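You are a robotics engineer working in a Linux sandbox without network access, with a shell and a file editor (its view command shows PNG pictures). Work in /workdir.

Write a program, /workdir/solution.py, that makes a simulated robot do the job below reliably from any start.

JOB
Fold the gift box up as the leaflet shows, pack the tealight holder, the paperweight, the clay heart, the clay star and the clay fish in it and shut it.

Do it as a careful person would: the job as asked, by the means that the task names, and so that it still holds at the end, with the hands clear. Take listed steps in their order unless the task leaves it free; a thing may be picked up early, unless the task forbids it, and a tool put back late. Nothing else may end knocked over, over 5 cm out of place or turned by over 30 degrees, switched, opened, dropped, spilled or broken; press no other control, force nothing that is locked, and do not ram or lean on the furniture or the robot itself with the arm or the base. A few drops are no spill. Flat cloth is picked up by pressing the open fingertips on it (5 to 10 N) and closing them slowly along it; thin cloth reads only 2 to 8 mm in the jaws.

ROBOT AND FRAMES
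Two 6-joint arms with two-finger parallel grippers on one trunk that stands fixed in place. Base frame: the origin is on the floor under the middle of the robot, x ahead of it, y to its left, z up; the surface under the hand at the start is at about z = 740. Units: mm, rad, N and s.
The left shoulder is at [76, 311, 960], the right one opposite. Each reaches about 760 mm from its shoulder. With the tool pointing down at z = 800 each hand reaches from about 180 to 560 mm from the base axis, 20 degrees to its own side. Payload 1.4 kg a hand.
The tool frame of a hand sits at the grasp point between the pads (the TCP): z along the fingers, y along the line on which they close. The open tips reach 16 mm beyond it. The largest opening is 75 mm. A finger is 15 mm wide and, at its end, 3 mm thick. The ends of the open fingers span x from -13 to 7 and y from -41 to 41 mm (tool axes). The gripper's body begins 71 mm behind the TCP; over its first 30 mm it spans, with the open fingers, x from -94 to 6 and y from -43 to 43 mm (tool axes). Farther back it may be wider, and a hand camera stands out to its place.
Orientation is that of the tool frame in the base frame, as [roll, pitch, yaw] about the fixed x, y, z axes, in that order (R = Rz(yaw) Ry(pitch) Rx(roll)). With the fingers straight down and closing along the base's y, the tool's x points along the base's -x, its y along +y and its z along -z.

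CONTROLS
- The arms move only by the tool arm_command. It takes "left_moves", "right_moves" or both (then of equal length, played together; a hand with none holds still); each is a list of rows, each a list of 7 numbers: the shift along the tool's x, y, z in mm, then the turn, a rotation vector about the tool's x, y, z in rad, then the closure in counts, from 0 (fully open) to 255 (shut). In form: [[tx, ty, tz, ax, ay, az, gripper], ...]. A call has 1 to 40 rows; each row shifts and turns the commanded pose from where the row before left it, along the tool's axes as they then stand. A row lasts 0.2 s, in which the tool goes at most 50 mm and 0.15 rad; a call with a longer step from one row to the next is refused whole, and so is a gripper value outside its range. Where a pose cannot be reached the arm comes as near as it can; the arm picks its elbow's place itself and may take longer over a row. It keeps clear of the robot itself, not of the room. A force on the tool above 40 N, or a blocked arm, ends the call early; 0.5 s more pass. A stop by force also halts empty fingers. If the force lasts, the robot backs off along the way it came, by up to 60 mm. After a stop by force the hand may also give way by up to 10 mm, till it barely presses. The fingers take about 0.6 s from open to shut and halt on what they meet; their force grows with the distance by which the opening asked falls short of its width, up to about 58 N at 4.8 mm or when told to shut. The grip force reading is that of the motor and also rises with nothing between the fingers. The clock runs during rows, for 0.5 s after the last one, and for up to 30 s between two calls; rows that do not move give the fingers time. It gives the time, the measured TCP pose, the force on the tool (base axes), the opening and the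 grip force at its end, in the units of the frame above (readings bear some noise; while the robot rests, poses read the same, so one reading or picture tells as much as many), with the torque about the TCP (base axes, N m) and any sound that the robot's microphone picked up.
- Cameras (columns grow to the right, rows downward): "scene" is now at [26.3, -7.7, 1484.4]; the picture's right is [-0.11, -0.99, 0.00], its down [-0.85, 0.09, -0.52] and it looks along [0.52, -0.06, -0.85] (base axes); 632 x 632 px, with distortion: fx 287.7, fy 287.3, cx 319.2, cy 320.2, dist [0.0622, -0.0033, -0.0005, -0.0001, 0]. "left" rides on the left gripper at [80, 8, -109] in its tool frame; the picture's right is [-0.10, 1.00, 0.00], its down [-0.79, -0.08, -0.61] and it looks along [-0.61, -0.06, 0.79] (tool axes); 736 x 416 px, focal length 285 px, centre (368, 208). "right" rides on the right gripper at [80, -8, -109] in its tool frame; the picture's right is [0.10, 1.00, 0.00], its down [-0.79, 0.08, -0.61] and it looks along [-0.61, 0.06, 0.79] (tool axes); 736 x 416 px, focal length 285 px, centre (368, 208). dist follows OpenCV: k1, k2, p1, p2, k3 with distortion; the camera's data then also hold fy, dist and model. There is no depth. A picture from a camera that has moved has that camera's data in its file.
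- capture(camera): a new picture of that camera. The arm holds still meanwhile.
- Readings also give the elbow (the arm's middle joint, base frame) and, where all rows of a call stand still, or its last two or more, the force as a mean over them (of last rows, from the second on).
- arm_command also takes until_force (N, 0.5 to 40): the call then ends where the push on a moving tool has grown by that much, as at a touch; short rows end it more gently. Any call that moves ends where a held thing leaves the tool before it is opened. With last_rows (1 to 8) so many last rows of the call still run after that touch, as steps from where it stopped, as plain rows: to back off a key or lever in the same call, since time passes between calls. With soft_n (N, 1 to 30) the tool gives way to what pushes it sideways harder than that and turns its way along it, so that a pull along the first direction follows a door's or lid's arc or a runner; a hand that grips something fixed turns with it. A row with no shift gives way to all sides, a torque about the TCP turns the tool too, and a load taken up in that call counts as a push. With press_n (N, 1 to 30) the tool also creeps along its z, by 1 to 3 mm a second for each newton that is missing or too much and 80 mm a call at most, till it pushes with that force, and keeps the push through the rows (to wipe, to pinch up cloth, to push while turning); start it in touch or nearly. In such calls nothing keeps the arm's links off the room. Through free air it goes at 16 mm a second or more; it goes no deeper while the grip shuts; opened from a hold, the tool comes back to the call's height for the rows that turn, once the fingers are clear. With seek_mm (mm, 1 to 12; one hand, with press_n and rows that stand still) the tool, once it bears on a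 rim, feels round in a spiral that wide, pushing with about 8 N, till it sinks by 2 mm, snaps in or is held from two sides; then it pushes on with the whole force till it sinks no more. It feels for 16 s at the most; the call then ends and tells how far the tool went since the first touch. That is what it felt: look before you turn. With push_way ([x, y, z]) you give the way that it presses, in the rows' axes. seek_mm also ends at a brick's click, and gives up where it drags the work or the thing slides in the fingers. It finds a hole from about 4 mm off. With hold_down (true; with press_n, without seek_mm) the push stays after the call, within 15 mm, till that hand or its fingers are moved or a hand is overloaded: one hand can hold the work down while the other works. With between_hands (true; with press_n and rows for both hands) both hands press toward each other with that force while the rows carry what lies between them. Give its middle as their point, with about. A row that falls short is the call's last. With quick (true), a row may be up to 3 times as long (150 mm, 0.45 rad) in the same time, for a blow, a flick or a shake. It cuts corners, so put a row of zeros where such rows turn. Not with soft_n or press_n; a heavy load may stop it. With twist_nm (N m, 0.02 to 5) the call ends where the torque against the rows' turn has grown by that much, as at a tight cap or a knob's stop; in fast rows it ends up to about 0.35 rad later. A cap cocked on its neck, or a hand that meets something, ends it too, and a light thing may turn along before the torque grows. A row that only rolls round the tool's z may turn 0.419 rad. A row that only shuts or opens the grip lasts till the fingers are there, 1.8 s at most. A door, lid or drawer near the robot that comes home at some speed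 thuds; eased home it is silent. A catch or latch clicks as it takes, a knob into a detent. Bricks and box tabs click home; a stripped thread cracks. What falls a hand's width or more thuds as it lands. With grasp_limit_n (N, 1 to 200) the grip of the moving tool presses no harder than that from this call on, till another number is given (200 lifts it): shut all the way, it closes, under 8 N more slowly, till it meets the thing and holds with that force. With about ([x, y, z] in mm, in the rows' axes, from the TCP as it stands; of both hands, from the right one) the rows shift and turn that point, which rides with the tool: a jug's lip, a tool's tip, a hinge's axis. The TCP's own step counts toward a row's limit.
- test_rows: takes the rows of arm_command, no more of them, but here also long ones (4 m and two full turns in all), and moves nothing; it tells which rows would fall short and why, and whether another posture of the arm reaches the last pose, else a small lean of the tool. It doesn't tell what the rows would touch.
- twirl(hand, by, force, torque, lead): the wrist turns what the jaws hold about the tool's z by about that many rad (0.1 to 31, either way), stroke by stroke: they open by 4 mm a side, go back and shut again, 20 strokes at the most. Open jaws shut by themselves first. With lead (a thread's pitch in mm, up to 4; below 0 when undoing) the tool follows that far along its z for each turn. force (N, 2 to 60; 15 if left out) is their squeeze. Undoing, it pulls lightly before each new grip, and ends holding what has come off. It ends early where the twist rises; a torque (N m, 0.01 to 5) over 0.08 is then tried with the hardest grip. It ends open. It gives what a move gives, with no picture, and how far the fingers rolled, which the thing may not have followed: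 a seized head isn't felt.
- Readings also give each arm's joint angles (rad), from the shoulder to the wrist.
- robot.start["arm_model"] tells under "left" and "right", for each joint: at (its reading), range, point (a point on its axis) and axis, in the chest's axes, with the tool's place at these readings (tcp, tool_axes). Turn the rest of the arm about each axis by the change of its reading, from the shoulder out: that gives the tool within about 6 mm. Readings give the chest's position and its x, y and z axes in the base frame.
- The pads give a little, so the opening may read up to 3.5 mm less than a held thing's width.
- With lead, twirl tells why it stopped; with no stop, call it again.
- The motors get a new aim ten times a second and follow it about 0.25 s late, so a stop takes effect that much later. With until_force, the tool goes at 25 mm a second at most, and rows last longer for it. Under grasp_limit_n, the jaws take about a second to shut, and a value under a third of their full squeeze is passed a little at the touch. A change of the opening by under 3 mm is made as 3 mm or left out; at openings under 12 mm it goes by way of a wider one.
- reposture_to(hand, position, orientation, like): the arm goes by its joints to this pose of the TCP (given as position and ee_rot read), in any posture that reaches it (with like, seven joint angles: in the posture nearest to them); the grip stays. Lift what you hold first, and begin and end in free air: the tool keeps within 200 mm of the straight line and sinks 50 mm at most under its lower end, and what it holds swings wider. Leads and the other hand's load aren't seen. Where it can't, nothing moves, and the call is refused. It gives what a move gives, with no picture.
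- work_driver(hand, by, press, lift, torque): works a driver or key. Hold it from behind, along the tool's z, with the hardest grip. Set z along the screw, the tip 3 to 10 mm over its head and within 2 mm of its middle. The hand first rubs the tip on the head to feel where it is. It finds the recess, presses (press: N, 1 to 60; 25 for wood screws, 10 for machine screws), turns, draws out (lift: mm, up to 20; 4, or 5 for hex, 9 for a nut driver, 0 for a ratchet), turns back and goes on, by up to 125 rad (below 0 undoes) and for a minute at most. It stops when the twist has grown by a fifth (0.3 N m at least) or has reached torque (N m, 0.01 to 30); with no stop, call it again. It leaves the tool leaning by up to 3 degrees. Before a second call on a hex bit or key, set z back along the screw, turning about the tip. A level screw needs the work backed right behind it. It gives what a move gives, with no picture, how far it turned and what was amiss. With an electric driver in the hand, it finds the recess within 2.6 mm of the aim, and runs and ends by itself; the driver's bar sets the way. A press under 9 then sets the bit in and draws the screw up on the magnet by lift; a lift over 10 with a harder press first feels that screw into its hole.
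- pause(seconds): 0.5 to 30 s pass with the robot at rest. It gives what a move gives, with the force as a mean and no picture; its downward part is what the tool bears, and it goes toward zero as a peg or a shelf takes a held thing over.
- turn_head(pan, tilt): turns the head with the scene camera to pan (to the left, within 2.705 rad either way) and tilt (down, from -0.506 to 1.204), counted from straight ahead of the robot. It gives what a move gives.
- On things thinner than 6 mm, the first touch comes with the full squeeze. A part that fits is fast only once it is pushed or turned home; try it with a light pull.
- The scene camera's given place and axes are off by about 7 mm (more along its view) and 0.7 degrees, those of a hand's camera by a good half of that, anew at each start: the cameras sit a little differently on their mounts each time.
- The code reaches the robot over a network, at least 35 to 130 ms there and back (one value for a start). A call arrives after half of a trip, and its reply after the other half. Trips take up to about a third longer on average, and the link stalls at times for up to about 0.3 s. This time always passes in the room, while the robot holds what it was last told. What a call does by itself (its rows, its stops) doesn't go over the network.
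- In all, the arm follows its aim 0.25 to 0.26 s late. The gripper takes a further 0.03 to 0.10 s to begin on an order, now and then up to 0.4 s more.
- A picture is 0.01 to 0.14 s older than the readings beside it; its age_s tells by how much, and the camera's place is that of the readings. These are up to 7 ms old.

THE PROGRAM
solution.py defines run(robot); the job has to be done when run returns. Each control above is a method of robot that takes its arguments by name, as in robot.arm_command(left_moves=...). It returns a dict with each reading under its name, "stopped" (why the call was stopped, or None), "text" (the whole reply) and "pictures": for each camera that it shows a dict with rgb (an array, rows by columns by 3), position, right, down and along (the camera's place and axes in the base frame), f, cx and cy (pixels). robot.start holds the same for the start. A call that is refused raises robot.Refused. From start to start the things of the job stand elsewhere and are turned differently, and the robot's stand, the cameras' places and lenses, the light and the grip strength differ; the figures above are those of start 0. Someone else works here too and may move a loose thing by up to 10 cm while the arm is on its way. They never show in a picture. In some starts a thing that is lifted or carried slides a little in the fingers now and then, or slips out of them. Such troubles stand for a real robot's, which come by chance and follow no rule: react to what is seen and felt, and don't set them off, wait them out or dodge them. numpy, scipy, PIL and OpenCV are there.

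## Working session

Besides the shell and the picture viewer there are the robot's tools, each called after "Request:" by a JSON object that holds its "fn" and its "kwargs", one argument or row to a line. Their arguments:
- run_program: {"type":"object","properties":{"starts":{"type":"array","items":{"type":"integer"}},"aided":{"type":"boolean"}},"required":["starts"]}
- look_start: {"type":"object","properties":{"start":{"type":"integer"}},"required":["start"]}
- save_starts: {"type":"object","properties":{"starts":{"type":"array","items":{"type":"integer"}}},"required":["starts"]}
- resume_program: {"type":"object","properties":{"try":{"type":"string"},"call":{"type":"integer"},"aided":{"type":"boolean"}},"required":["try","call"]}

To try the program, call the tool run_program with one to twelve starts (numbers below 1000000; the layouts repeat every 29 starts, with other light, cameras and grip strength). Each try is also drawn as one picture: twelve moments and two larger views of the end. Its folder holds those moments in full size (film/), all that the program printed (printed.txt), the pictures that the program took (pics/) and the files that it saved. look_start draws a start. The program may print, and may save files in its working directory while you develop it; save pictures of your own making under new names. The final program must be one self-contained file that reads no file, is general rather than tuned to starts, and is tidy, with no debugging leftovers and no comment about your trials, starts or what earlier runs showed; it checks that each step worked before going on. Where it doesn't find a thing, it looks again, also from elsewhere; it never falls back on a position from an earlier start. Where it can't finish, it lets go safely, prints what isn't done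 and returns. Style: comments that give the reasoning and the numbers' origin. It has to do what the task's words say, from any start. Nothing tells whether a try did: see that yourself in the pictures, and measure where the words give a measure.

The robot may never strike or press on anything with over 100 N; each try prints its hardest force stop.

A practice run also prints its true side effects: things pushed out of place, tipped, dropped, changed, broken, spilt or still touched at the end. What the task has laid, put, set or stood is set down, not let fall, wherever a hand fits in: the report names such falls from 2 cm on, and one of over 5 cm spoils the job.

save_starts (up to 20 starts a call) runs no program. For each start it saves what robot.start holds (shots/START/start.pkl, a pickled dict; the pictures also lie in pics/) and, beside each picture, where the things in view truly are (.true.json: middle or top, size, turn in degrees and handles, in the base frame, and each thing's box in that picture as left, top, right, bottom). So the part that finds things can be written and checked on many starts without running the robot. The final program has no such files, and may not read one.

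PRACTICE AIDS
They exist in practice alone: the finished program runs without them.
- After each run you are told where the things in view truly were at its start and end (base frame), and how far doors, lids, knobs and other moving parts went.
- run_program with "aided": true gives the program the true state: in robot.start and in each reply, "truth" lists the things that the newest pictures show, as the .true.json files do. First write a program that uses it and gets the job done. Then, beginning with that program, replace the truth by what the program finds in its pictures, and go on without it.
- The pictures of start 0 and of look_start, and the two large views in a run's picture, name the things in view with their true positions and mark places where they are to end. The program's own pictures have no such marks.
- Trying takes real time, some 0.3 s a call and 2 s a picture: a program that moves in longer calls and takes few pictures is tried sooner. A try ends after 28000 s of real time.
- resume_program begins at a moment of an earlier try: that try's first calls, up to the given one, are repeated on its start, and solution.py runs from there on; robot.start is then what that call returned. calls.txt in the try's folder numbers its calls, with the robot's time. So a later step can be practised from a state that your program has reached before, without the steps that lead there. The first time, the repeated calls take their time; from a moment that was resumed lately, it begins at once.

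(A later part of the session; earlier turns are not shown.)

View /workdir/tmp/v.png

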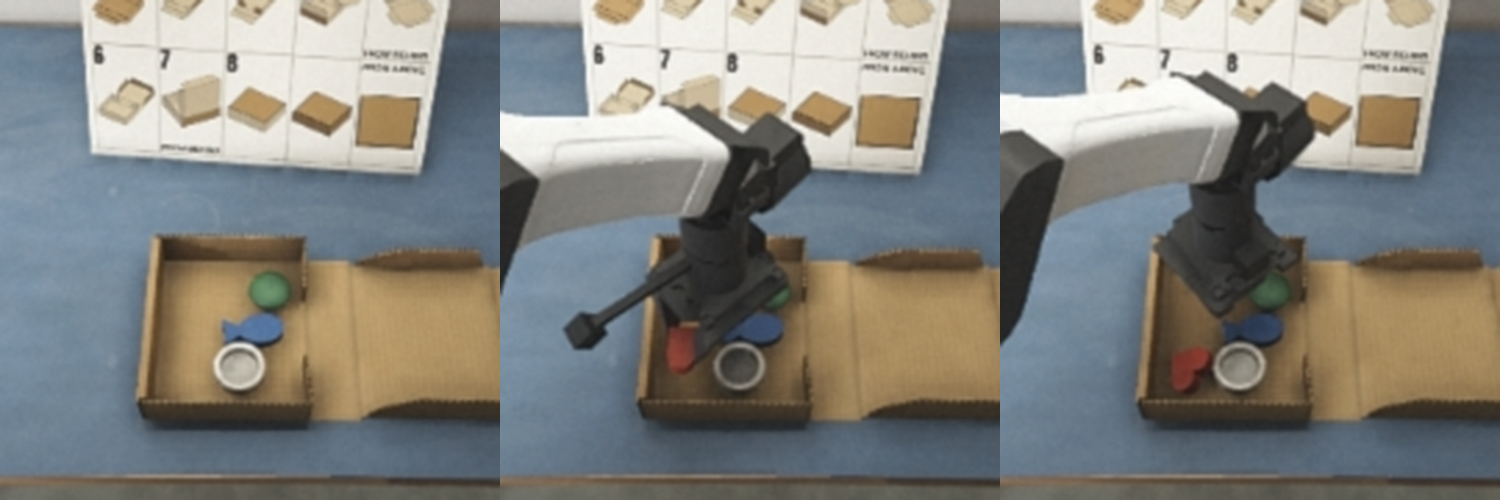

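```bash
cd /workdir && cat src/5fold.py
```

```text
# ------------------------------------------------------------------ the folds

# A crease that has given takes about this moment (N mm) to fold on, and springs back to
# six tenths of the angle at which it was held. So a wall that is to stand goes to 150 degrees.
MOMENT = 190.0
HOLD = 21.0          # N on the card; with the joints' friction, much more would read as an overload
MIDWAY = 10.0        # the y at which both hands reach their ears
FRONT = np.array([0, 1.0, 0])
LID = -LID_END - TOP_Y


def hold_for(name):
    """Where (best first) and with what force the other hand holds the card while a panel is pushed inward:
    in line with that push, lest the box spin, and a little against it."""
    out = PANELS[name].out
    spots = [(-out[0] * x, y) for y in ((-250, -265, -280) if name == "near wing" else (-195, -170)) for x in (15, 35, 50)] if "wing" in name \
        else [(-out[0] * x, y) for y in (-25, -55) for x in (25, 45, 65)] if "side" in name \
        else [(x, -160 if name == "flap" else -45) for x in (0, -30, 30)]
    return spots, HOLD * (.28 * out - UP)


def landing(aim):
    """Aims that touch down before they press; a hand that arrives with its full push would strike."""
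    return [aim._replace(push=aim.push * newtons / norm(aim.push[:3])) for newtons in (0, 0, .7, 1.5, 3)] + [aim]


class Folder(Packer):
    def press_plan(self, arm, spots, force, beside, poses=(), folds={}):
        """A Plan to press the card down at one of the spots (best first) with the shut fingers, in the stance that
        keeps farthest from the other hand's Aims `beside`; also once the box has slid to `poses` or has those `folds`."""
        things, best = np.vstack([self.obstacles(), self.card_balls(folds)]), Plan(-99, -99, arm, None)
        others, commands = (self.swept(self.other(arm), beside, commanded) for commanded in (False, True))
        for (rank, spot), facing, (lean_x, lean_y) in product(enumerate(spots), (180, 150, 210, 120, 240), (
                (0, 10), (0, 25), (0, 35), (-18, 20), (18, 20), (-15, 33), (-30, 10))):
            aim = self.put(stance(facing, lean_x, lean_y * arm.side), np.r_[spot, CARD], force=force)
            joints = arm.solve(aim.pose)[0]
            aim = arm.lasting(aim, joints)
            aims = [aim] + [self.slid(aim, pose) for pose in poses]
            wound, balls = arm.wound(joints, aim.push), arm.balls(joints, 0)
            # A wrist that is wound up far makes the fingertip wander, and takes from the push.
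            dislike = 25 * np.abs(wound - joints)[3:].sum() + 30 * (1 - norm(aim.push[:3]) / norm(force)) + rank
            # The robot keeps its own arms apart by their commands, which lead the hands.
            margin = min(30, apart(balls, others), apart(arm.balls(joints, 0, aim.push), commands) - 8, 3 * apart(balls, things),
                         3 * (balls[:, 2] - balls[:, 3] - TABLE + 10).min(), *(3 * self.table.inside(carry(a.pose, TIP)) - 20 for a in aims))
            if margin - dislike > best.score:
                margin = min(margin, 2 * self.margin(arm, aims))
                best = max(best, Plan(margin, margin - dislike, arm, aim), key=lambda plan: plan.score)
        return best

    def slid(self, aim, pose):
        motion = pose @ inv(self.box)
        return Aim(motion @ aim.pose, aim.opening, (aim.push.reshape(2, 3) @ motion[:3, :3].T).ravel())

    def press(self, arm, aim):
        self.move(arm, landing(aim), 9)

    def slide(self, goal):
        """Slides the blank to a pose. The fingertips grip the card only a little better than the table does,
        so they turn it only when they press far apart: on its very ends, as long as those lie flat."""
        self.clear_table(goal)
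        start, holds = self.box, {}
        for arm, end, flat, folded in ((self.right, "flap", -320, -235), (self.left, "top", 168, 30)):
            y = folded if self.bend_of(end) + self.angles[PANELS[end].parent] > 6 else flat
            margin, _, _, holds[arm] = self.press_plan(arm, [(x, y) for x in (0, -30, 30, 60)], -12 * UP, list(holds.values()), [goal])
            if margin < 2:
                raise Trouble(f"the {arm.name} hand has no room to slide the box")
        self.travel_together({arm: raised(aim, 10) for arm, aim in holds.items()})
        self.check_box()
        self.play({arm: self.track(arm, landing(aim), 9) for arm, aim in holds.items()})
        ways = {arm: self.slid(aim, goal).pose[:3, 3] - aim.pose[:3, 3] for arm, aim in holds.items()}
        # The table's friction takes about 5 N of each hand.
        pulls = {arm: way * min(1 / 3, 5 / (norm(way) + 1e-9)) for arm, way in ways.items()}
        shares = np.linspace(0, 1, int(max(map(norm, ways.values())) / 7) + 3)
        tracks = {arm: [pushing(self.slid(aim, between(start, goal, share)), pulls[arm]) for share in shares] for arm, aim in holds.items()}
        self.play({arm: track + [arm.lasting(track[-1])] for arm, track in tracks.items()})
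        holds, self.box = {arm: self.slid(aim, goal) for arm, aim in holds.items()}, goal
        for _ in range(3):
            for arm in holds if _ == 2 else (): note(self, "slid", arm, holds[arm], pulls[arm])  # DEV
            pulls = {arm: arm.make_up(pulls[arm], aim, 8, np.diag([1, 1, 0])) for arm, aim in holds.items()}
            self.play({arm: self.track(arm, pushing(aim, pulls[arm]), 5) for arm, aim in holds.items()})
        self.play({arm: self.track(arm, Aim(arm.pose, 0, aim.push), 9) for arm, aim in holds.items()})
        for arm in holds:
            self.let_go(arm)

    def choose(self, planner, spots=(), force=-HOLD * UP, folds={}):
        """The planner's best Plan, and the Plan by which the other hand presses on one of the spots meanwhile."""
        plans = [max(planner(), key=lambda plan: plan.score - 100 * (plan.margin < 3))]
        if spots and plans[0].margin >= 3:
            _, _, arm, parts = plans[0]
            plans.append(self.press_plan(self.other(arm), spots, force, sum(parts, []), folds=folds))
        return min(plan.margin for plan in plans), plans

    def place_for(self, places, *task):
        """The first of the places (x, y) at which a task has 11 mm to spare, or else the best; and its margin."""
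        here, options = self.box, [(-99, 0, self.box)]
        for x, y in places:
            self.box = on_table(x, y, 0)
            if self.table.inside([x, y]) > 45 and self.table.off_leaflet(as_balls(carry(self.box, rims(self.angles)), 0)) > 3:
                options.append((self.choose(*task)[0], -len(options), self.box))
                if options[-1][0] >= 11:
                    break
        self.box = here
        return max(options)[::-2]

    def centre(self):
        """Slides the blank square and midway between the arms. It lies as near as its near side allows,
        because its far side is at the end of their reach."""
        goal = self.place_for([(x, MIDWAY) for x in range(367, 500, 5)], lambda: self.pinch_plans("near side"))[0]
        for _ in range(3):
            if np.abs(carry(inv(goal) @ self.box, OUTLINE) - OUTLINE).max() < 10:
                return
            self.attempt(lambda: self.slide(goal))

    def begin(self, *task):
        """Brings the working hand to the start of a task, and has the other hand hold the card down.
        Where the hands have little room, the box is first slid to a better place."""
        for slides in range(4):
            self.clear_table()
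            margin, (plan, *holds) = self.choose(*task)
            log("  plan", plan.arm.name, round(plan.margin, 1), round(plan.score, 1), plan.parts[0][0].pose[:3, 2], *[(round(h.margin), h.parts and carry(inv(self.box) @ h.parts.pose, TIP)) for h in holds])  # DEV
            if margin >= (7 if slides < 2 else 3) or slides == 3:
                break
            goal, better = self.place_for([(self.box[0, 3] + way * dx, MIDWAY + dy) for dy in (0, -35, 35)
                                           for dx in (0, 12, 24, 36, 50, 65, 80) for way in (-1, 1)][1:], *task)
            if better < max(3, margin + 3):
                break
            self.attempt(lambda: self.slide(goal))
        if margin < 3:
            raise Trouble("the hands have no room for the next fold")
        self.travel_together({plan.arm: plan.parts[0][0], **{hold.arm: raised(hold.parts, 10) for hold in holds}})
        self.check_box()
        for hold in holds:
            self.press(hold.arm, hold.parts)
            note(self, "hold", hold.arm, hold.parts, hold.arm.force)  # DEV
        return plan.arm, self.other(plan.arm), plan.parts

    # A flat panel offers nothing to get under. One fingertip slides along the table up to its edge, the other
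    # comes down inside its crease, and the hand nips and tips over that one. This leaves the edge some mm up.

    def pinch_plans(self, name, bias=0):
        """The hand first tips toward the nipping finger, by more than the 3 degrees that the card's thickness makes.
        `bias` adds to the tilts, for a hand that is truly a little askew."""
        hinge, out = PANELS[name].hinge * [1, 1, 0], PANELS[name].out
        spindle, inset, dip = np.cross(out, UP), 11, -7
        # The wall top and the inner wall are pinched together; they share the bend, so they tip farther.
        length, top = (INNER_EDGE - TOP_Y, 30) if name == "top" else (length_of(name), 20)
        # The jaws close only so far that a standing finger that slides stays at the crease.
        nip, shut = length + inset, length - 1
        if "side" in name:
            arm, stances = self.left, [(along, stance(90, 0, lean), (abs(lean - 10) + along / 4) / 4) for lean, along in (
                (10, 20), (0, 45), (10, 45), (20, 65), (30, 65), (-15, 45), (-25, 45))]
        elif name == "near wing":
            arm, stances = self.left, [(along, stance(90, 0, lean), (lean - 20 + along / 3) / 4) for lean in (20, 26, 32) for along in (0, 25)]
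        elif name == "far wing":
            arm, stances = self.right, [(0, stance(270, 0, lean), abs(lean + 10) / 4) for lean in (-10, 0, -20, 15)]
        else:
            arm = self.left if name == "top" else self.right
            stances = [(-20 * (name == "top"), stance(180, lean), abs(lean) / 4) for lean in (0, -12, 12)]
        for along, axes, dislike in stances:
            anchor = hinge + along * np.abs(spindle) - inset * out + CARD * UP

            def aim(tilt, press, push, opening=nip, off=0):
                """The arm pushes inward, as the standing finger alone would not hold against the nip."""
                tipped = turn(np.radians(tilt + bias) * spindle) @ axes
                if tilt < -3:
                    return self.put(tipped, anchor + (nip + off) * out - CARD * UP, nip, out, -press * UP - push * out)
                return self.put(tipped, anchor, nip, -out, -press * UP - push * out)._replace(opening=opening)

            meet = [aim(dip, press, push, off=9) for press, push in ((0, 0), (2, 0))] \
                + [aim(dip, press, push) for press, push in ((2, 3), (2, 8), (9, 3))]
            stand = [aim(*row) for row in ((dip, 8, 5.5), (dip, 7, 8), (-2.9, 7, 9), (-2, 10, 9.5), (-1.5, 13, 10), (-1, 16, 10))]
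            tip = [aim(tilt, 16, 10, shut) for tilt in [-1, -.5, 0, 1, *np.linspace(2.5, top, 11)] + [top] * 13]
            leave = [aim(top, 15, 6, OPEN), aim(top, 13, 2, OPEN), aim(top, 10, 0, OPEN), aim(.7 * top, 6, 0, OPEN), aim(top / 2, 3, 0, OPEN)]
            plan = self.rate(arm, [[raised(meet[0], 14)] + meet, stand + tip, leave], dislike)
            # The standing finger needs the table under it.
            yield plan._replace(margin=min(plan.margin, self.table.inside(carry(self.box, anchor)) - 5))

    def pinch(self, name, bias):
        arm, holder, (meet, nip, leave) = self.begin(lambda: self.pinch_plans(name, bias), *hold_for(name))
        self.move(arm, meet[1:], 5)
        note(self, "met", arm, meet[-1], tilt=True)  # DEV
        # The crease sets while it is held. A call may end on this push only where the arm is stiff enough.
        if np.allclose(arm.lasting(nip[-1]).push, nip[-1].push):
            self.play({arm: nip[:-9]}, grasp_limit_n=9)
            self.wait(6 if name == "top" else 3)
            note(self, "waited", arm, nip[-1], tilt=True)  # DEV
            nip = []
        self.play({arm: nip + leave}, grasp_limit_n=9)
        self.let_go(arm)
        self.let_go(holder)

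    def arc_plans(self, name, angle):
        """A finger's flat inner face gets under the raised edge and folds the panel over.
        The finger must not overhang the panel, or it would press the edge down."""
        panel, length = PANELS[name], length_of(name)
        # A low edge over the table's rim reads too high, and a finger that starts low finds a higher one as well.
        out, rest = panel.out, self.angles[name] if self.angles[name] > 45 else np.clip(self.angles[name], 8, 13)
        # A side takes more at the end, where its ears meet the walls.
        forces = [6, 5, 4.3, 4.3, 6, 7] if "side" in name else [5.5, 4.5, 3.8, 3.9, 4, 4]
        if "side" in name:
            arm, hinge = self.left, panel.hinge + [0, 20, 0]
            stances = [(stance(90, outward * out[0], lean), abs(outward - 4) / 3 + abs(lean - 22) / 3)
                       for outward in (4, 0, 10) for lean in (22, 12, 30)]
        elif "wing" in name:
            arm, hinge = self.left if name == "near wing" else self.right, panel.hinge + [0, 15, 0]
            stances = [(stance(180 - 90 * arm.side, outward * out[0], lean * arm.side), (15 - outward) / 4 + abs(lean - 26) / 3)
                       for outward in (15, 9, 4) for lean in (29, 22, 12)]
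        else:
            arm, hinge = self.right, panel.hinge
            stances = [(stance(180, lean_x, -5), abs(lean_x) / 3) for lean_x in (0, -15, 12)]
        for axes, dislike in stances:
            def aim(x, z, opening, push=(0, 0, 0)):
                return self.put(axes, hinge + x * out + z * UP, opening, out, push)

            lift, fold, radius = [aim(length + 7, 25, OPEN), aim(length + 7, 0, OPEN)], [], length - 13
            bite = min(length * np.sin(np.radians(rest)), 11)
            lift.append(aim(length * np.cos(np.radians(rest)), 0, OPEN, -3 * out))
            for a in np.radians(np.arange(rest, 42, 5)):
                lift.append(aim(length * np.cos(a), length * np.sin(a) - bite, OPEN, -7 * out))
            for a in np.arange(angle, max(44, rest), -3)[::-1]:
                c, s = np.cos(np.radians(a)), np.sin(np.radians(a))
                force = np.interp(a, [50, 75, 90, 130, 140, 150], forces) * np.clip((a - rest) / 35, .2, 1)
                opening = np.interp(a, [40, 80], [OPEN, 34])
                if a < 90:
                    fold.append(aim(length * c + s, length * s - 14, opening, force * (.5 * c * UP - out)))
                else:
                    fold.append(aim(radius * c + s, radius * s - c, opening, force * (c * UP - s * out)))
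            end = length * np.cos(np.radians(.55 * angle)) + 10
            yield self.rate(arm, [lift, fold, [aim(min(-12, end - 26), length - 8, 34), aim(end, length - 5, 34), aim(end, length + 25, 34)]], dislike)

    def follow(self, arm, holder, aims, out):
        """Pushes a panel through close-set Aims. The aim keeps a little ahead of where the fingertip has got to,
        and the push grows or eases by how it keeps up. An aim far ahead would draw it down toward the crease."""
        def tip(pose, opening):
            return carry(pose, tip_of(pose[:3, :3], out, opening))

        across, held = np.outer(out, out) + np.outer(UP, UP), carry(holder.pose, TIP)
        tips, at, gain, aside, stuck = np.array([tip(aim.pose, aim.opening) for aim in aims]), 0, 1.0, np.zeros(3), 0
        while at < len(aims) - 2 and stuck < 6:
            ahead = min(at + 4, len(aims) - 1)
            # The holding finger tells how far the box has slid.
            slid = (carry(holder.pose, TIP) - held) @ out * out
            aim = Aim(frame(origin=slid) @ aims[ahead].pose, aims[ahead].opening, gain * aims[at + 1].push)
            self.move(arm, pushing(aim, aside), 8)
            misses = (tips + slid - tip(arm.pose, arm.gap)) @ across
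            now = norm(misses, axis=1).argmin()
            log(f"    follow {len(aims) - 1 - now} gain {gain:.2f} miss {misses[now] @ self.box[:3, :3]} slid {slid @ out:.1f}", changes(self))  # DEV
            gain = np.clip(gain + .05 * (ahead - now - 1), .6, 1.5)
            aside = np.clip(aside + .12 * misses[now], -2.5, 2.5)
            at, stuck = max(at, now), 0 if now > at else stuck + 1

    def arc(self, name, angle, dwell):
        arm, holder, (lift, fold, leave) = self.begin(lambda: self.arc_plans(name, angle), *hold_for(name))
        self.move(arm, lift[1:], 10)
        self.follow(arm, holder, fold, self.box[:3, :3] @ PANELS[name].out)
        self.wait(dwell)
        note(self, "dwelt", arm, fold[-1])  # DEV
        self.move(arm, leave, 14)
        self.let_go(holder)

    def bend_of(self, name):
        return self.angles[name] + self.angles["inner"] * (name == "top")

    def lift_edge(self, name):
        """Pinches a panel until its edge is up. A flat one reads up to 3 degrees, and a finger needs 6;
        more under the wall top and the near wing, where it has to lean."""
        guesses = [dict.fromkeys(("top", "inner") if name == "top" else (name,), angle) for angle in (0, 4, 8, 16, 26, 40)]
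        if self.bend_of(name) > 17:
            return
        for attempt, bias in enumerate((0, -1.5, 1.5, -3, 0, -1.5, 1.5)):
            self.attempt(lambda: self.pinch(name, bias), guesses)
            if self.bend_of(name) > {"top": 8, "near wing": max(12 - attempt, 8)}.get(name, 6):
                return
        raise Trouble(f"the edge of the {name} does not come up")

    def achieve(self, goal, done, action, guesses, edge=None):
        """Repeats an action until the picture shows its goal."""
        for attempt in range(5):
            if edge:
                self.lift_edge(edge)
            self.attempt(lambda: action(attempt), guesses)
            if done(attempt):
                return
        raise Trouble(f"could not {goal}")

    def fold_up(self, name, angle, enough):
        """Folds a side, a wing or the flap. A crease sets further the longer it is held."""
        self.achieve(f"fold the {name} up", lambda attempt: self.angles[name] > enough - 2 * attempt,
                     lambda attempt: self.arc(name, angle, (14 if "side" in name else 5) + 4 * attempt),
                     [{name: a} for a in range(0, 111, 5)], name)

    def ear_plans(self, arm, ear, angle):
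        """The jaws take an ear flat and the hand rolls about its crease."""
        panel, rest, start = PANELS[ear], self.angles[PANELS[ear].parent], self.angles[ear]
        upright = panel_pose(ear, {ear: 0, panel.parent: 90})[:3, :3]
        for facing, lean in ((0, 22), (0, 10), (180, 0), (180, -15)):
            grip = stance(90 * panel.out[1] + facing, 0, lean * panel.out[1])

            def aim(a, opening, side=85, twist=None):
                axes = panel_pose(ear, {ear: a if twist is None else twist, panel.parent: 85})[:3, :3] @ upright.T @ grip
                tip = carry(panel_pose(ear, {ear: a, panel.parent: side}), panel.hinge + 38 * panel.out + 2 * PANELS[panel.parent].out)
                return Aim(self.box @ frame(axes, tip - axes @ TIP), opening)

            # Coming in already turned ahead saves the wrist some of its roll.
            for ahead in (0, 15, 30):
                astride = aim(start, 50, rest, start + ahead)
                take = [raised(astride, 45), astride, aim(start, 25, (rest + 85) / 2, start + ahead), aim(start + ahead, 0)]
                roll = [aim(a, 0) for a in np.linspace(start + ahead, angle, 13)]
                leave = [aim(a, 0) for a in np.linspace(angle, 90, 4)] + [aim(88, 30), aim(88, 30, rest), raised(aim(88, 30, rest), 45)]
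                yield self.rate(arm, [take, roll, leave], .15 * ahead)

    def fold_ear(self, ear):
        """An ear that stays out would stand edge-on against its wall as that rises."""
        front = "front" in ear

        def action(attempt):
            arm, holder, (take, roll, leave) = self.begin(
                lambda: self.ear_plans(self.left if front else self.right, ear, 148 + 4 * attempt if front else 162),
                [(0, -200), (0, -160)] if front else [(0, 112), (0, 70)])
            self.move(arm, take[1:] + take[-1:] * 4, 12, grasp_limit_n=30)
            self.move(arm, roll, 10)
            self.wait(5 + 3 * attempt)
            note(self, "dwelt", arm, roll[-1])  # DEV
            self.move(arm, leave, 12)
            self.let_go(holder)

        side = PANELS[ear].parent
        self.achieve(f"fold the {ear} in", lambda attempt: self.angles[ear] > (68 if front else 76) - 2 * attempt, action,
                     [{ear: a, side: self.angles[side]} for a in range(-15, 111, 5)])

    # The double front wall: its top crease is folded over while the wall still lies flat, the wall is
    # hoisted by the inner wall that then stands, and one hand rolls both in until the tabs click.

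    @staticmethod
    def inner_wall(angle, reach):
        return underside("inner", reach, -5, top=angle - min(angle / 2, 8), inner=min(angle / 2, 8))

    def prise_plans(self):
        """Of two creases so close together, one takes all the bend. A push along the card favours the inner one,
        so a slanting finger gets under the edge and lifts it squarely."""
        length, finger = length_of("inner"), about("x", -45)[:, 2]
        for lean_x in (0, -12, 12):
            def aim(place, push=(0, 0, 0)):
                return self.put(stance(180, 0, 45) @ about("y", lean_x), place, 28, FRONT, push)

            foot, lift = np.array([-5, INNER_EDGE, 2]), []
            # A slanting finger that is pressed on the table jams, so it is pressed only under a low edge.
            down = np.interp(self.bend_of("top"), [9, 14], [-2.5, -.5]) * UP
            under = [aim(foot + 10 * FRONT + 25 * UP), aim(foot + 8 * FRONT), aim(foot + 8 * FRONT, down),
                     aim(foot - 10 * FRONT, down - 2 * FRONT), aim(foot - 12 * FRONT, -2 * FRONT)]
            for angle in (22, 30, 38, 46, 56, 66, 76):
                # The edge rides on the finger's face until the card is as steep as that.
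                point, onward, inward = self.inner_wall(angle, length)
                lift.append(aim(point - 16 * (finger if angle < 45 else onward), MOMENT / 45 * min(1, (angle - 10) / 20) * inward))
            leave = [aim(self.inner_wall(angle, length - 16)[0]) for angle in (76, 55, 35)]
            yield self.rate(self.left, [under, lift, leave + [Aim(leave[-1].pose @ frame(origin=[0, 0, -35]), 28)]], abs(lean_x) / 3)

    def prise_top(self):
        arm, holder, (under, lift, leave) = self.begin(self.prise_plans, [(x, 108) for x in (-15, -5, -25)])
        self.move(arm, under[1:], 3)
        note(self, "under", arm, under[-1])  # DEV
        self.steer(arm, lift, 3, self.box[:3, 0])
        self.wait(3)
        self.move(arm, leave, 14)
        self.let_go(holder)

    def crease_plans(self):
        length, rest = length_of("inner"), self.bend_of("top")
        for lean_x in (0, -15, 12):
            def aim(place, push=(0, 0, 0)):
                return self.put(stance(180, lean_x, 28), place + TIP_THICK * FRONT, force=push)

            fold, finger = [], about("x", -19)[:, 2]      # the finger's face is 9 degrees steeper than the hand
            for angle in np.linspace(min(rest, 50), 155, 9):
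                point, onward, inward = self.inner_wall(angle, length)
                # While the card overhangs, a level push leaves the front wall lying.
                way = inward if angle > 90 else unit(inward - FRONT)
                fold.append(aim(point - 15 * (finger if angle < 71 else onward), MOMENT / (length - 15 * (angle > 71)) * np.clip((angle - rest) / 35, 0, 1) * way))
            behind = Aim(frame(origin=12 * self.box[:3, 1]) @ fold[0].pose, 0)
            leave = [aim(self.inner_wall(a, length - 15)[0]) for a in np.linspace(155, 70, 4)] + [aim(self.inner_wall(70, length + 25)[0] + 5 * FRONT)]
            yield self.rate(self.left, [[raised(behind, 30), behind], fold, leave], abs(lean_x) / 3)

    def crease_top(self):
        arm, holder, (behind, fold, leave) = self.begin(self.crease_plans, *hold_for("top"))
        self.move(arm, behind[1], 12)
        self.steer(arm, fold, 3.5, self.box[:3, 0])
        self.wait(4)
        note(self, "dwelt", arm, fold[-1])  # DEV
        self.move(arm, leave, 14)
        self.let_go(holder)

    def hoist_plans(self):
        for lean_x in (0, -15, 12):
            def aim(front, slope, opening, push=0):
                pose = panel_pose("inner", {"front": front, "top": slope - front - 10, "inner": 10})
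                axes = about("x", slope - 90) @ stance(180, lean_x)
                tip = carry(pose, [-6, INNER_EDGE - 24, CARD / 2])
                inward = self.box[:3, :3] @ underside("front", 0, front=front)[2]
                return Aim(self.box @ frame(axes, tip - axes @ TIP), opening, np.r_[push * inward, 0, 0, 0])

            take = [raised(aim(0, 90, 60), 40), aim(0, 90, 60), aim(0, 90, 30)] + [aim(0, 90, 0)] * 4
            hoist = [aim(a, 90 + .6 * a, 0, 3.5) for a in np.linspace(8, 46, 5)]
            drop = [aim(25, 115, 0), aim(25, 115, 40), aim(25, 115, 40), raised(aim(25, 115, 40), 40)]
            yield self.rate(self.left, [take, hoist, drop], abs(lean_x) / 3)

    def hoist_front(self):
        arm, holder, (take, hoist, drop) = self.begin(self.hoist_plans, *hold_for("top"))
        self.move(arm, take[1:], 12, grasp_limit_n=30)
        self.move(arm, hoist, 8)
        self.wait(5)
        note(self, "dwelt", arm, hoist[-1])  # DEV
        self.move(arm, drop, 12)
        self.let_go(holder)

    def roll_plans(self):
        def aim(y, z, lean, opening, push=(0, 0, 0), press=0):
            """The outer fingertip at (y, z) pushes the wall; the inner one presses the inner wall down."""
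            axes = stance(180, 0, lean)
            aim = self.put(axes, np.array([-6, y, z]), opening, FRONT, push)
            return aim._replace(push=aim.push + self.put(axes, 0, opening, -FRONT, -press * UP).push)

        rise = []
        for angle in (30, 45, 62, 76, 88):
            # The wall's edge first rides on the finger's face; from 62 degrees on the fingertip pushes.
            reach = 51 if angle < 62 else 35
            point, _, inward = underside("front", reach, front=angle)
            point = point - (angle < 62) * 16 * about("x", -28)[:, 2]
            rise.append(aim(point[1], point[2], 28, OPEN, np.interp(angle, [30, 55], [60, 170]) / reach * inward))
        # The jaws close over the inner wall's end, come upright and go down; low down they snap the tabs home.
        roll = [aim(88, z, lean, opening, -push * FRONT, press) for z, lean, opening, push, press in (
            (36, 40, OPEN, 4, 0), (36, 40, 48, 4, 0), (36, 30, 48, 3.5, 1), (36, 21, 48, 2, 4), (36, 11, 44, 1, 5.5),
            (32, 2, 42, 1.5, 5), (25, 0, 38, 1, 7), (16, 0, 33, 1, 7), (6, 0, 33, 1, 6), (6, 0, 33, 2, 2))]
        snap = [aim(88, 7, 0, max(gap, 10), -2 * FRONT)._replace(opening=gap) for gap in (28, 24, 20, 16, 12, 8, 0, 0) for _ in range(3)]
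        leave = [raised(Aim(snap[-1].pose, opening), height) for opening, height in ((35, 30), (60, 80))]
        if self.angles["front"] > 76:
            yield self.rate(self.left, [[raised(roll[4], 45), roll[4]], [], roll[5:], snap, leave])
        else:
            yield self.rate(self.left, [[aim(165, 70, 28, OPEN), aim(148, 7, 28, OPEN)], rise, roll, snap, leave])

    def roll_front(self):
        arm, holder, (under, rise, roll, snap, leave) = self.begin(self.roll_plans, *hold_for("top"))
        self.move(arm, under[1:], 14)
        self.steer(arm, rise, 2.5, self.box[:3, 0])
        self.steer(arm, roll, 4, self.box[:3, 0], 5)
        self.clicked = False
        for press in (2, 4, 6):
            self.move(arm, snap, 5, grasp_limit_n=200)
            note(self, "snap", arm, snap[-1])  # DEV
            # A hard grip holds the tabs up over their slots. In a light one they sink in, helped by the pads.
            self.move(arm, [pushing(snap[-1], -press * UP)] * 6, 5, grasp_limit_n=6)
            self.wait(2)
            note(self, "sunk", arm, snap[-1])  # DEV
            self.move(arm, [Aim(snap[-1].pose, 30)] * 8, 12, grasp_limit_n=200)
            note(self, "opened", arm, snap[-1])  # DEV
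            if self.clicked:
                break
        self.move(arm, leave, 12)
        self.let_go(holder)

    def fold_front(self):
        def latched():
            """Tabs that stand beside their slots look the same; only their click tells."""
            return self.clicked and self.angles["front"] > 76 and self.bend_of("top") > 135

        loose = [{"front": front, "top": top, "inner": inner} for front in (0, 12, 24, 36, 50, 62) for top in (0, 20, 35, 50, 65, 80, 95)
                 for inner in (10, 45)[:1 + (top > 60)]] + [{"front": 89.5, "top": 88, "inner": 91}]
        for _ in range(10):
            bent = self.bend_of("top")
            if bent < 28:
                self.lift_edge("top")
            self.attempt(self.prise_top if bent < 28 else self.crease_top if bent < 70
                         else self.hoist_front if self.angles["front"] < 13 else self.roll_front, loose)
            if latched():
                # The tabs square the box up.
                self.angles.update({name: 89.6 for name in PANELS if "side" in name or "front" in name}, top=88, inner=91)
                return
        raise Trouble("the front wall's tabs do not click home")
```

```bash
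cd /workdir && sed -n '1,334p;421,480p' src/2see.py; cat tmp/ed.py
```

```text
# ------------------------------------------------------------------ the box

# Box frame: origin under the middle of the floor, y toward the double front wall,
# x toward the far side. All sizes are measured on the flat blank.
CARD = 2.7
SIDE_X, SIDE_EDGE, EAR_Y, EAR_END = 96.5, 147.6, 83.3, 142.5
WALL_Y, TOP_Y, INNER_Y, INNER_EDGE = 86.7, 137.7, 144.5, 192.8
LID_END, FLAP_EDGE, WING_X, WING_EDGE = -300.8, -344.2, 92.3, 135.1

HALF_OUTLINE = [
    [(0, INNER_EDGE), (38, INNER_EDGE)], [(40, 195.8), (69, 195.8)], [(71, INNER_EDGE), (91, INNER_EDGE), (93.8, 145)],
    [(99, EAR_END), (135.6, EAR_END), (145.7, 122.4), (145.7, 84)], [(SIDE_EDGE, 83), (SIDE_EDGE, -83)],
    [(145.7, -84), (145.7, -122.4), (135.6, -EAR_END), (104, -EAR_END)],
    [(109.9, -152), (124, -170), (WING_EDGE, -191.6), (WING_EDGE, -278), (92.7, -294.9)],
    [(87.3, -302), (75.7, FLAP_EDGE), (0, FLAP_EDGE)], [(36, 77.1), (73, 77.1), (73, 81.5), (36, 81.5), (36, 77.1)]]


def blank_outline():
    """Points every 4 mm along the flat blank's outline and slots, with their outward normals."""
    points, normals = [], []
    for line in HALF_OUTLINE:
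        for a, b in zip(np.array(line[:-1], float), np.array(line[1:], float)):
            length = norm(b - a)
            along, count = (b - a) / length, int((length - 3) // 4)
            for i in range(count):
                x, y = a + along * (2 + (i + .5) / count * (length - 4))
                points += [(x, y, CARD), (-x, y, CARD)]
                normals += [(-along[1], along[0], 0), (along[1], along[0], 0)]
    return np.array(points), np.array(normals)


OUTLINE, OUTWARD = blank_outline()

# A panel: what it hangs on, the middle of its crease, the way it extends when flat, and its corners.
Panel = namedtuple("Panel", "parent hinge out corners")


def panel_table():
    def strip(parent, y, half, end, end_half):
        return Panel(parent, (0, y), (0, np.sign(y)), [(-half, y), (half, y), (end_half, end), (-end_half, end)])

    panels = {"front": strip("floor", WALL_Y, 96, TOP_Y, 96), "top": strip("front", TOP_Y, 96, INNER_Y, 94),
              "inner": strip("top", INNER_Y, 93.8, INNER_EDGE, 91), "back": strip("floor", -WALL_Y, 96, -TOP_Y, 96),
              "lid": strip("back", -TOP_Y, WING_X, LID_END, WING_X), "flap": strip("lid", LID_END, 87.3, FLAP_EDGE, 75.7)}
    for name, sx in (("far", 1), ("near", -1)):
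        panels[name + " side"] = Panel("floor", (sx * SIDE_X, 0), (sx, 0), np.array(
            [(SIDE_X, -EAR_Y), (SIDE_EDGE, -EAR_Y), (SIDE_EDGE, EAR_Y), (SIDE_X, EAR_Y)]) * [sx, 1])
        panels[name + " wing"] = Panel("lid", (sx * WING_X, -235), (sx, 0), np.array(
            [(WING_X, -142), (109.9, -152), (124, -170), (WING_EDGE, -191.6), (WING_EDGE, -278), (WING_X, -295)]) * [sx, 1])
        for end, sy in (("front", 1), ("back", -1)):
            panels[f"{name} {end} ear"] = Panel(name + " side", (sx * 122, sy * EAR_Y), (0, sy), np.array(
                [(99, EAR_Y), (145.7, EAR_Y), (145.7, 122.4), (135.6, EAR_END), (99, EAR_END)]) * [sx, sy])
    panels["floor"] = Panel(None, (0, 0), (0, 0), [(-SIDE_X, -WALL_Y), (SIDE_X, -WALL_Y), (SIDE_X, WALL_Y), (-SIDE_X, WALL_Y)])
    return {name: Panel(parent, np.r_[hinge, CARD / 2], np.r_[out, 0.], np.c_[corners, np.full(len(corners), CARD / 2)])
            for name, (parent, hinge, out, corners) in panels.items()}


PANELS = panel_table()


def panel_pose(name, angles):
    """What the folds (degrees, by panel) do to a panel's points, in the box frame."""
    parent, hinge, out, _ = PANELS[name]
    if parent is None:
        return np.eye(4)
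    axes = turn(np.radians(angles[name]) * np.cross(out, UP))
    return panel_pose(parent, angles) @ frame(axes, hinge - axes @ hinge)


def length_of(name):
    panel = PANELS[name]
    return ((panel.corners - panel.hinge) @ panel.out).max()


def underside(name, reach, along=0.0, **angles):
    """A point on a panel's outer face, `reach` from its crease and `along` it; the way that the panel
    extends; and the way into it. Panels that are not named lie flat."""
    panel, pose = PANELS[name], panel_pose(name, {**dict.fromkeys(PANELS, 0), **angles})
    point = panel.hinge * [1, 1, 0] + reach * panel.out + along * np.abs(np.cross(panel.out, UP))
    return carry(pose, point), pose[:3, :3] @ panel.out, pose[:3, 2]


def rims(angles):
    """Points every 12 mm along the rims of all panels."""
    corners = [carry(panel_pose(name, angles), panel.corners) for name, panel in PANELS.items()]
    return np.vstack([np.linspace(a, b, int(norm(b - a) / 12) + 2) for c in corners for a, b in zip(c, np.roll(c, 1, 0))])


# ----------------------------------------------------------------- pictures

# The logarithms of red and of blue over green, less those of the table.
TINTS = {"table": (0, 0), "card": (.3, -.44), "clay fish": (-.2, .19), "tealight holder": (.16, -.17),
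         "paperweight": (-.19, -.43), "clay heart": (.82, -.35), "clay star": (.27, -.83)}


class View:
    """A picture, its lens, the pose of its camera (columns: right, down, along) and the table's tint in it."""

    def __init__(self, picture, camera=None, cast=(0, 0)):
        self.picture = picture
        axes = np.column_stack([picture[key] for key in ("right", "down", "along")])
        self.camera = frame(turn(turn_of(axes)), picture["position"]) if camera is None else camera
        self.rgb = cv2.GaussianBlur(picture["rgb"].astype(np.float32), (0, 0), .7)
        red, blue = self.rgb[..., 0], self.rgb[..., 2]
        # Brown card is warm and the blue table cold, whatever the light.
        self.warmth = (red - blue) / (red + blue + 60)
        self.brown = red - .6 * blue
        # Colours are told apart beside the table's own, which takes the camera's colour cast out.
        green = self.rgb[..., 1]
        self.tint = np.log((self.rgb[..., ::2] + 6) / (green[..., None] + 6))
        nearest = norm((self.tint - cast)[..., None, :] - np.array(list(TINTS.values())), axis=-1).argmin(-1)
        self.shows = {name: nearest == i for i, name in enumerate(TINTS)}
        # The black hands have the tint of the white holder.
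        self.shows["tealight holder"] &= green > .6 * np.median(green[self.warmth <= max(-.06, self.warmth.min())])
        self.card, self.table = self.shows["card"], self.shows["table"]

    def pixels(self, points, camera=None):
        camera, lens = self.camera if camera is None else camera, self.picture
        d = (points - camera[:3, 3]) @ camera[:3, :3]
        depth = np.maximum(d[..., 2], 1)
        x, y = d[..., 0] / depth, d[..., 1] / depth
        if "dist" in lens:
            k1, k2, p1, p2, k3 = lens["dist"]
            r = np.minimum(x * x + y * y, 4)
            grow = 1 + r * (k1 + r * (k2 + r * k3))
            x, y = (x * grow + 2 * p1 * x * y + p2 * (r + 2 * x * x),
                    y * grow + 2 * p2 * x * y + p1 * (r + 2 * y * y))
        return np.stack([lens["f"] * x + lens["cx"], lens.get("fy", lens["f"]) * y + lens["cy"]], -1) - .5

    def normals(self, points, along, outward, camera=None):
        """Pixels of edge points and the edges' outward normals in the picture."""
        at = self.pixels(points, camera)
        tangent = self.pixels(points + along, camera) - at
        normal = unit(np.c_[tangent[:, 1], -tangent[:, 0]] + 1e-9)
        return at, normal * np.where(np.sum(normal * (self.pixels(points + outward, camera) - at), 1) < 0, -1, 1)[:, None]


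def sample(image, pixels):
    """The image at these pixels (rows by columns by 2); NaN outside it."""
    pixels = np.clip(pixels, -9, 9999).astype(np.float32)
    return cv2.remap(image, pixels[..., 0], pixels[..., 1], cv2.INTER_LINEAR, borderValue=(np.nan,) * 3)


def peak(values, index):
    """The fraction of a step by which each row's true peak lies beside index."""
    rows = np.arange(len(index))
    a, b, c = values[rows, index - 1], values[rows, index], values[rows, index + 1]
    return np.clip(.5 * (a - c) / np.minimum(a - 2 * b + c, -1e-6), -1, 1)


def outline_edges(view, camera, reach):
    """Where card meets table within reach (pixels) of the outline, for a camera pose in the box frame."""
    at, normal = view.normals(OUTLINE, np.cross([0, 0, 1], OUTWARD), OUTWARD, camera)
    steps = np.arange(-reach - 3, reach + 3.1, .5)
    line = at[:, None] + normal[:, None] * steps[:, None]
    warmth, brown = sample(view.warmth, line), sample(view.brown, line)
    inside, outside = warmth[:, :-12], np.minimum(warmth[:, 12:], warmth[:, 9:-3])
    slope, steps = np.nan_to_num(brown[:, 4:-8] - brown[:, 8:-4]), steps[6:-6]
    score = slope * (inside > .03) * (outside < 0) * (inside - outside > .13) * (1 - .3 * np.abs(steps) / reach)
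    best = np.clip(score.argmax(1), 1, len(steps) - 2)
    return at + normal * (steps[best] + .5 * peak(slope, best))[:, None], normal, score.max(1) > 6


def fit_outline(view, camera, reaches):
    """The camera's pose in the box frame from the flat blank's outline.
    Returns it with its 6 x 6 weight, the number of edge points that agree and their scatter."""
    scale = np.array([30, 30, 30, .1, .1, .1])
    for reach in reaches:
        edges, normal, found = outline_edges(view, camera, reach)
        if found.sum() < 30:
            return camera, None, 0, 9.0
        fit = least_squares(lambda x: np.r_[np.sum((view.pixels(OUTLINE[found], camera @ small(x)) - edges[found])
                                                   * normal[found], 1), x / scale],
                            np.zeros(6), loss="cauchy", f_scale=max(.5, reach / 6), x_scale=scale, max_nfev=15)
        camera = camera @ small(fit.x)
    good = fit.fun[:-6][np.abs(fit.fun[:-6]) < 1.2]
    return camera, fit.jac.T @ fit.jac, len(good), float(np.sqrt(np.mean(good ** 2))) if len(good) else 9.0


def search_outline(view, camera, degrees):
    """The camera's pose in the box frame when it may be turned by that many degrees from the one given."""
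    inside, outside = (np.nan_to_num(cv2.GaussianBlur(m.astype(np.float32), (0, 0), 3))
                       for m in (view.warmth > .06, view.warmth < -.06))
    grid = np.radians(np.arange(-degrees, degrees + .1, 1.5))
    tries = [camera @ frame(turn([a, b, c])) for a in grid for b in grid for c in grid[::2]]
    a, b = (np.array([view.pixels(OUTLINE[::3] + d * OUTWARD[::3], c) for c in tries]) for d in (-7, 7))
    score = np.nan_to_num(sample(inside, a) * sample(outside, b)).sum(1)
    fits = [fit_outline(view, tries[i], (20, 12, 6, 3, 3)) for i in np.argsort(-score)[:12:3]]
    return max(fits, key=lambda fit: fit[2] / (fit[3] + .15))


def table_tints(view, camera):
    """The table's tints just outside the flat blank, for a camera pose in the box frame."""
    at = view.pixels(OUTLINE + 12 * OUTWARD, camera)[:, None]
    return sample(view.tint, at)[sample(view.warmth, at) < -.02]


def table_map(view, image, xs, ys, z=TABLE):
    """The image laid onto the level z: rows along xs, columns along ys."""
    x, y = np.meshgrid(xs, ys, indexing="ij")
    return sample(image, view.pixels(np.stack([x, y, np.full_like(x, z)], -1)))


def find_blank(view):
    """The flat blank's pose by the scene camera's given pose, and that camera's true pose beside it."""
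    cell = 4.0
    xs, ys = np.arange(-200, 1200, cell), np.arange(-800, 900, cell)
    warmth = np.nan_to_num(table_map(view, view.warmth, xs, ys))
    level = np.clip(warmth / .08, -1, 1).astype(np.float32)
    best, half = (-np.inf,), 100
    for yaw in np.radians(np.arange(-180, 180, 3)):
        pattern = np.zeros((2 * half + 1,) * 2, np.float32)
        for offset, value in ((-20, 1), (-7, 1), (7, -1), (20, -1)):
            cells = np.round((OUTLINE + offset * OUTWARD) @ turn([0, 0, yaw]).T / cell).astype(int) + half
            np.add.at(pattern, (cells[:, 0], cells[:, 1]), value)
        _, score, _, (column, row) = cv2.minMaxLoc(cv2.matchTemplate(level, pattern, cv2.TM_CCORR))
        best = max(best, (score, xs[row + half], ys[column + half], yaw))
    camera, _, count, scatter = fit_outline(view, inv(on_table(*best[1:])) @ view.camera, (8, 5, 3, 3))
    if count < 200 or scatter > .5:
        return None
    seen = view.camera @ inv(camera)
    box = on_table(seen[0, 3], seen[1, 3], yaw_of(seen))
    return box, box @ camera


def finger_outline(gap):
    """Points and directions along both fingertips' outlines, as a hand camera sees them."""
    corners = np.array([(TIP_FRONT, 6.0, -3.5), (TIP_FRONT, TIP_THICK, TIP_Z), (TIP_FRONT, 0, TIP_Z),
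                        (TIP_BACK, 0, TIP_Z + .2), (-27.7, 0, -13.4)]) + [0, gap / 2, 0]
    shares = (np.linspace(.05, .9, 14), np.linspace(.3, .7, 5), np.linspace(.2, .8, 6), np.linspace(.1, .8, 12))
    points = np.vstack([a + np.outer(s, b - a) for a, b, s in zip(corners, corners[1:], shares)])
    along = np.vstack([np.tile(unit(b - a), (len(s), 1)) for a, b, s in zip(corners, corners[1:], shares)])
    return np.vstack([points, points * [1, -1, 1]]), np.vstack([along, along * [-1, 1, -1]])


def finger_edges(views, mount, gap):
    """The fingertips' outlines. They stand still in a hand's pictures, so the median shows them best."""
    grey = np.log(np.median([view.picture["rgb"].mean(2) for view in views], 0) + 10).astype(np.float32)
    points, along = finger_outline(gap)
    at = views[0].pixels(points, mount)
    tangent = views[0].pixels(points + along, mount) - at
    normal = unit(np.c_[-tangent[:, 1], tangent[:, 0]])
    shifts = np.stack(np.meshgrid(*[np.arange(-24, 25.)] * 2), -1).reshape(-1, 1, 2)
    steps = np.arange(-3.5, 3.6, .25)
    for finger in np.split(np.arange(len(points)), 2):
        here, out = at[finger], 1.5 * normal[finger]
        contrast = np.minimum(sample(grey, here + shifts + out) - sample(grey, here + shifts - out), .7)
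        here = here + shifts[np.nan_to_num(contrast).sum(1).argmax()]
        light = np.exp(sample(grey, here[:, None] + normal[finger][:, None] * steps[:, None]))
        rise = light[:, 4:] - light[:, :-4]
        weight = np.maximum(rise - .5 * rise.max(1, keepdims=True), 0) + 1e-9
        at[finger] = here + normal[finger] * (weight @ steps[2:-2] / weight.sum(1))[:, None]
    return points, at, normal


class Sighting:
    """One true pose of a hand camera, with the readings at that moment."""

    def __init__(self, arm, camera, weight):
        self.joints, self.torque = arm.joints, arm.gravity(arm.joints)
        self.rounding = inv(arm.chain(arm.joints)[0]) @ arm.reading
        self.camera = camera
        # Edge points err by 0.5 px as they share their errors; the joints' play adds 0.4 mm and 0.1 degrees.
        spread = inv(weight) * .5 ** 2 + np.diag(np.square([.4] * 3 + [.0018] * 3))
        self.whiten = inv(np.linalg.cholesky(spread))

    def miss(self, arm, fix):
        way = inv(self.camera) @ arm.true_pose(self.joints, fix, self.torque) @ self.rounding \
            @ arm.given_mount @ small(fix[12:18])
        return self.whiten @ np.r_[way[:3, 3], turn_of(way)]


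def fit_arm(arm, sightings, view=None, fingers=None):
    """Fits the arm's corrections; returns each sighting's miss in standard deviations."""
    def misses(x):
        fix = arm.USUAL + x * arm.SPREAD
        parts = [s.miss(arm, fix) for s in sightings]
        if fingers is not None:
            points, edges, normal = fingers
            parts.append(np.sum((view.pixels(points, arm.given_mount @ small(fix[12:18])) - edges) * normal, 1) / .8)
        # Soft bounds keep one bad picture from spoiling the fit.
        r = np.concatenate(parts)
        return np.r_[r / (1 + (r / 4) ** 2) ** .25, x]

    fit = least_squares(misses, (arm.fix - arm.USUAL) / arm.SPREAD, max_nfev=20, ftol=1e-4)
    arm.fix = arm.USUAL + fit.x * arm.SPREAD
    arm.aim = arm.true_pose(arm.aim_joints)
    return np.array([np.sqrt(np.mean(s.miss(arm, arm.fix) ** 2)) for s in sightings])


class Table:
    """The table top and the leaflet that stands on it, from a scene picture of the flat blank."""

    XS, YS = np.arange(100, 1100, 3.0), np.arange(-900, 900, 3.0)

    def __init__(self, view, box):
        def mapped(mask):
            return (table_map(view, mask.astype(np.float32), self.XS, self.YS) > .5).astype(np.uint8)

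        blue = cv2.morphologyEx(mapped(view.table), cv2.MORPH_OPEN, np.ones((5, 5)))
        blank = np.zeros_like(blue)
        cv2.fillConvexPoly(blank, cv2.convexHull(self.cells(carry(box, OUTLINE + 6 * OUTWARD)).astype(np.int32)), 1)
        parts = cv2.connectedComponents(blue | blank)[1]
        own = (parts == parts[blank > 0][0]) & (blue > 0)
        self.rim = cv2.convexHull(cv2.findNonZero(own.astype(np.uint8)))
        top = cv2.fillConvexPoly(np.zeros_like(blue), self.rim, 1)
        # What hides the table beyond the blank's middle, and is wider than an item, is the leaflet.
        items = mapped(cv2.dilate(sum(view.shows[name] for name in ITEMS if name != "tealight holder").astype(np.uint8), np.ones((3, 3))))
        hidden = top & ~(blue | blank | items) & (self.XS > box[0, 3])[:, None]
        hidden = cv2.morphologyEx(hidden, cv2.MORPH_OPEN, np.ones((1, 30)))
        covered = cv2.dilate(cv2.morphologyEx(top & ~blue & ~blank, cv2.MORPH_OPEN, np.ones((25, 60))), np.ones((9, 9)))
        hidden &= covered
        # Only before the bare table is card sure to be card: the table's wooden edge and the leaflet's drawings are brown, too.
        rows, columns = np.nonzero(cv2.erode(top, np.ones((3, 3))) & ~covered)
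        at = view.pixels(np.c_[self.XS[rows], self.YS[columns], np.full(len(rows), TABLE)])
        backdrop = np.zeros(view.table.shape, np.uint8)
        backdrop[tuple(np.clip(np.round(at[:, ::-1]).astype(int), 0, np.subtract(backdrop.shape, 1)).T)] = 1
        self.backdrop = cv2.morphologyEx(backdrop, cv2.MORPH_CLOSE, np.ones((3, 3))) > 0
        self.leaflet, self.half_width = on_table(2000, 0, 0), 0
        xs, ys = self.XS[hidden.argmax(0)][hidden.any(0)], self.YS[hidden.any(0)]
        if len(ys) > 50:
            # Its foot is the straight line that most of the hidden part's near border follows.
            lines = [np.polyfit(ys[[i, i + 40]], xs[[i, i + 40]], 1) for i in range(0, len(ys) - 40, 3)]
            foot = max((np.abs(np.polyval(line, ys) - xs) < 5 + 50 * min(0, .3 - abs(line[0])) for line in lines), key=np.sum)
            line, middle = np.polyfit(ys[foot], xs[foot], 1), (ys[foot][0] + ys[foot][-1]) / 2
            self.leaflet = on_table(np.polyval(line, middle), middle, -np.arctan(line[0]))
            # It is an A3 sheet; what is not seen of its width may be on either side.
            self.half_width = max(np.ptp(ys[foot]) / 2, 425 - np.ptp(ys[foot]) / 2)

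    def cells(self, points):
        return (np.asarray(points, float)[..., 1::-1] - [self.YS[0], self.XS[0]]) / 3

        shape[row:row + self.seen.shape[0], column:column + self.seen.shape[1]] = self.shrink(self.paint(box, angles)[0] > 0)
        shape = np.nan_to_num(table_map(self.view, shape, xs[40:-40], ys[40:-40]))
        pattern, best = shape - cv2.GaussianBlur(shape, (0, 0), 4), (-np.inf,)
        for degrees in np.arange(-36, 37, 1.5):
            turned = cv2.warpAffine(pattern, cv2.getRotationMatrix2D((half, half), degrees, 1), pattern.shape)
            _, score, _, (column, row) = cv2.minMaxLoc(cv2.matchTemplate(level, turned, cv2.TM_CCORR))
            best = max(best, (score, xs[row + half], ys[column + half], yaw_of(box) + np.radians(degrees)))
        return on_table(*best[1:])

    def misses(self, box, angles, shades=None):
        """The drawing less the picture. Unless given, the panels' shades are drawn toward those seen."""
        labels, likely = self.paint(box, angles)
        if shades is None:
            on = (labels > 0) & np.kron(self.known, np.ones((self.FINE,) * 2, bool))
            count, total = (np.bincount(labels[on], w, len(likely)) for w in (None, self.fine[on]))
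            shades = np.clip((total + 300 * likely) / (count + 300), likely - .2, likely + .2) * (likely > 0)
        drawing = self.shrink(shades.astype(np.float32)[labels])
        return (cv2.GaussianBlur(drawing, (0, 0), .95) - self.seen)[self.known], shades

    def cost(self, state):
        return np.log1p((self.misses(*state)[0] / .25) ** 2).sum()

    def misfit(self, box, angles):
        """The share of the picture on and around the box that contradicts the drawing."""
        around = cv2.dilate(self.shrink(self.paint(box, angles)[0] > 0), np.ones((9, 9)))[self.known] > .5
        return np.sum(np.abs(self.misses(box, angles)[0][around]) > .55) / (around.sum() + 200)

    def refine(self, box, angles, loose):
        """Fits the pose, and the angles of the loose panels, by Gauss-Newton steps."""
        def moved(x):
            return box @ frame(turn([0, 0, x[2] / 200]), [x[0], x[1], 0]), \
                {**angles, **{name: angles[name] + 1.5 * d for name, d in zip(loose, x[3:])}}

        for _ in range(4):
            miss, shades = self.misses(box, angles)
            slope = np.array([self.misses(*moved(x), shades)[0] - self.misses(*moved(-x), shades)[0]
                              for x in np.eye(3 + len(loose))]) / 2
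            weighted = slope / (1 + (miss / .25) ** 2)
            step = np.linalg.solve(weighted @ slope.T + .01 * np.eye(len(slope)), -weighted @ miss)
            box, angles = moved(np.clip(step, -4, 4))
        return box, angles

    def fit(self, box, angles, guesses):
        """The pose and the folds that suit the picture best, whether the box has stayed or moved.
        Each guess gives the angles of some panels; the first and the last differ most."""
        folds = [{**angles, **guess} for guess in guesses]

        def settled(box):
            return self.refine(*min(((box, fold) for fold in folds), key=self.cost), list(guesses[0]))

        best = settled(box)
        for stride in (len(folds) - 1 or 1, 2):
            moved = min(((self.locate(box, fold), fold) for fold in [best[1]] + folds[::stride]), key=self.cost)
            best = min(best, settled(self.refine(*moved, [])[0]), key=self.cost)
            if self.misfit(*best) < .012:
                break
        return best

def sub(f,a,b,c=1):
    f='/workdir/src/'+f; s=open(f).read(); assert a in s,(f,a[:60]); open(f,'w').write(s.replace(a,b) if c==0 else s.replace(a,b,c))
def span(f,a,b,new):
    f='/workdir/src/'+f; s=open(f).read(); i=s.index(a); k=s.index(b,i) if b else len(s); open(f,'w').write(s[:i]+new+s[k:])
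```

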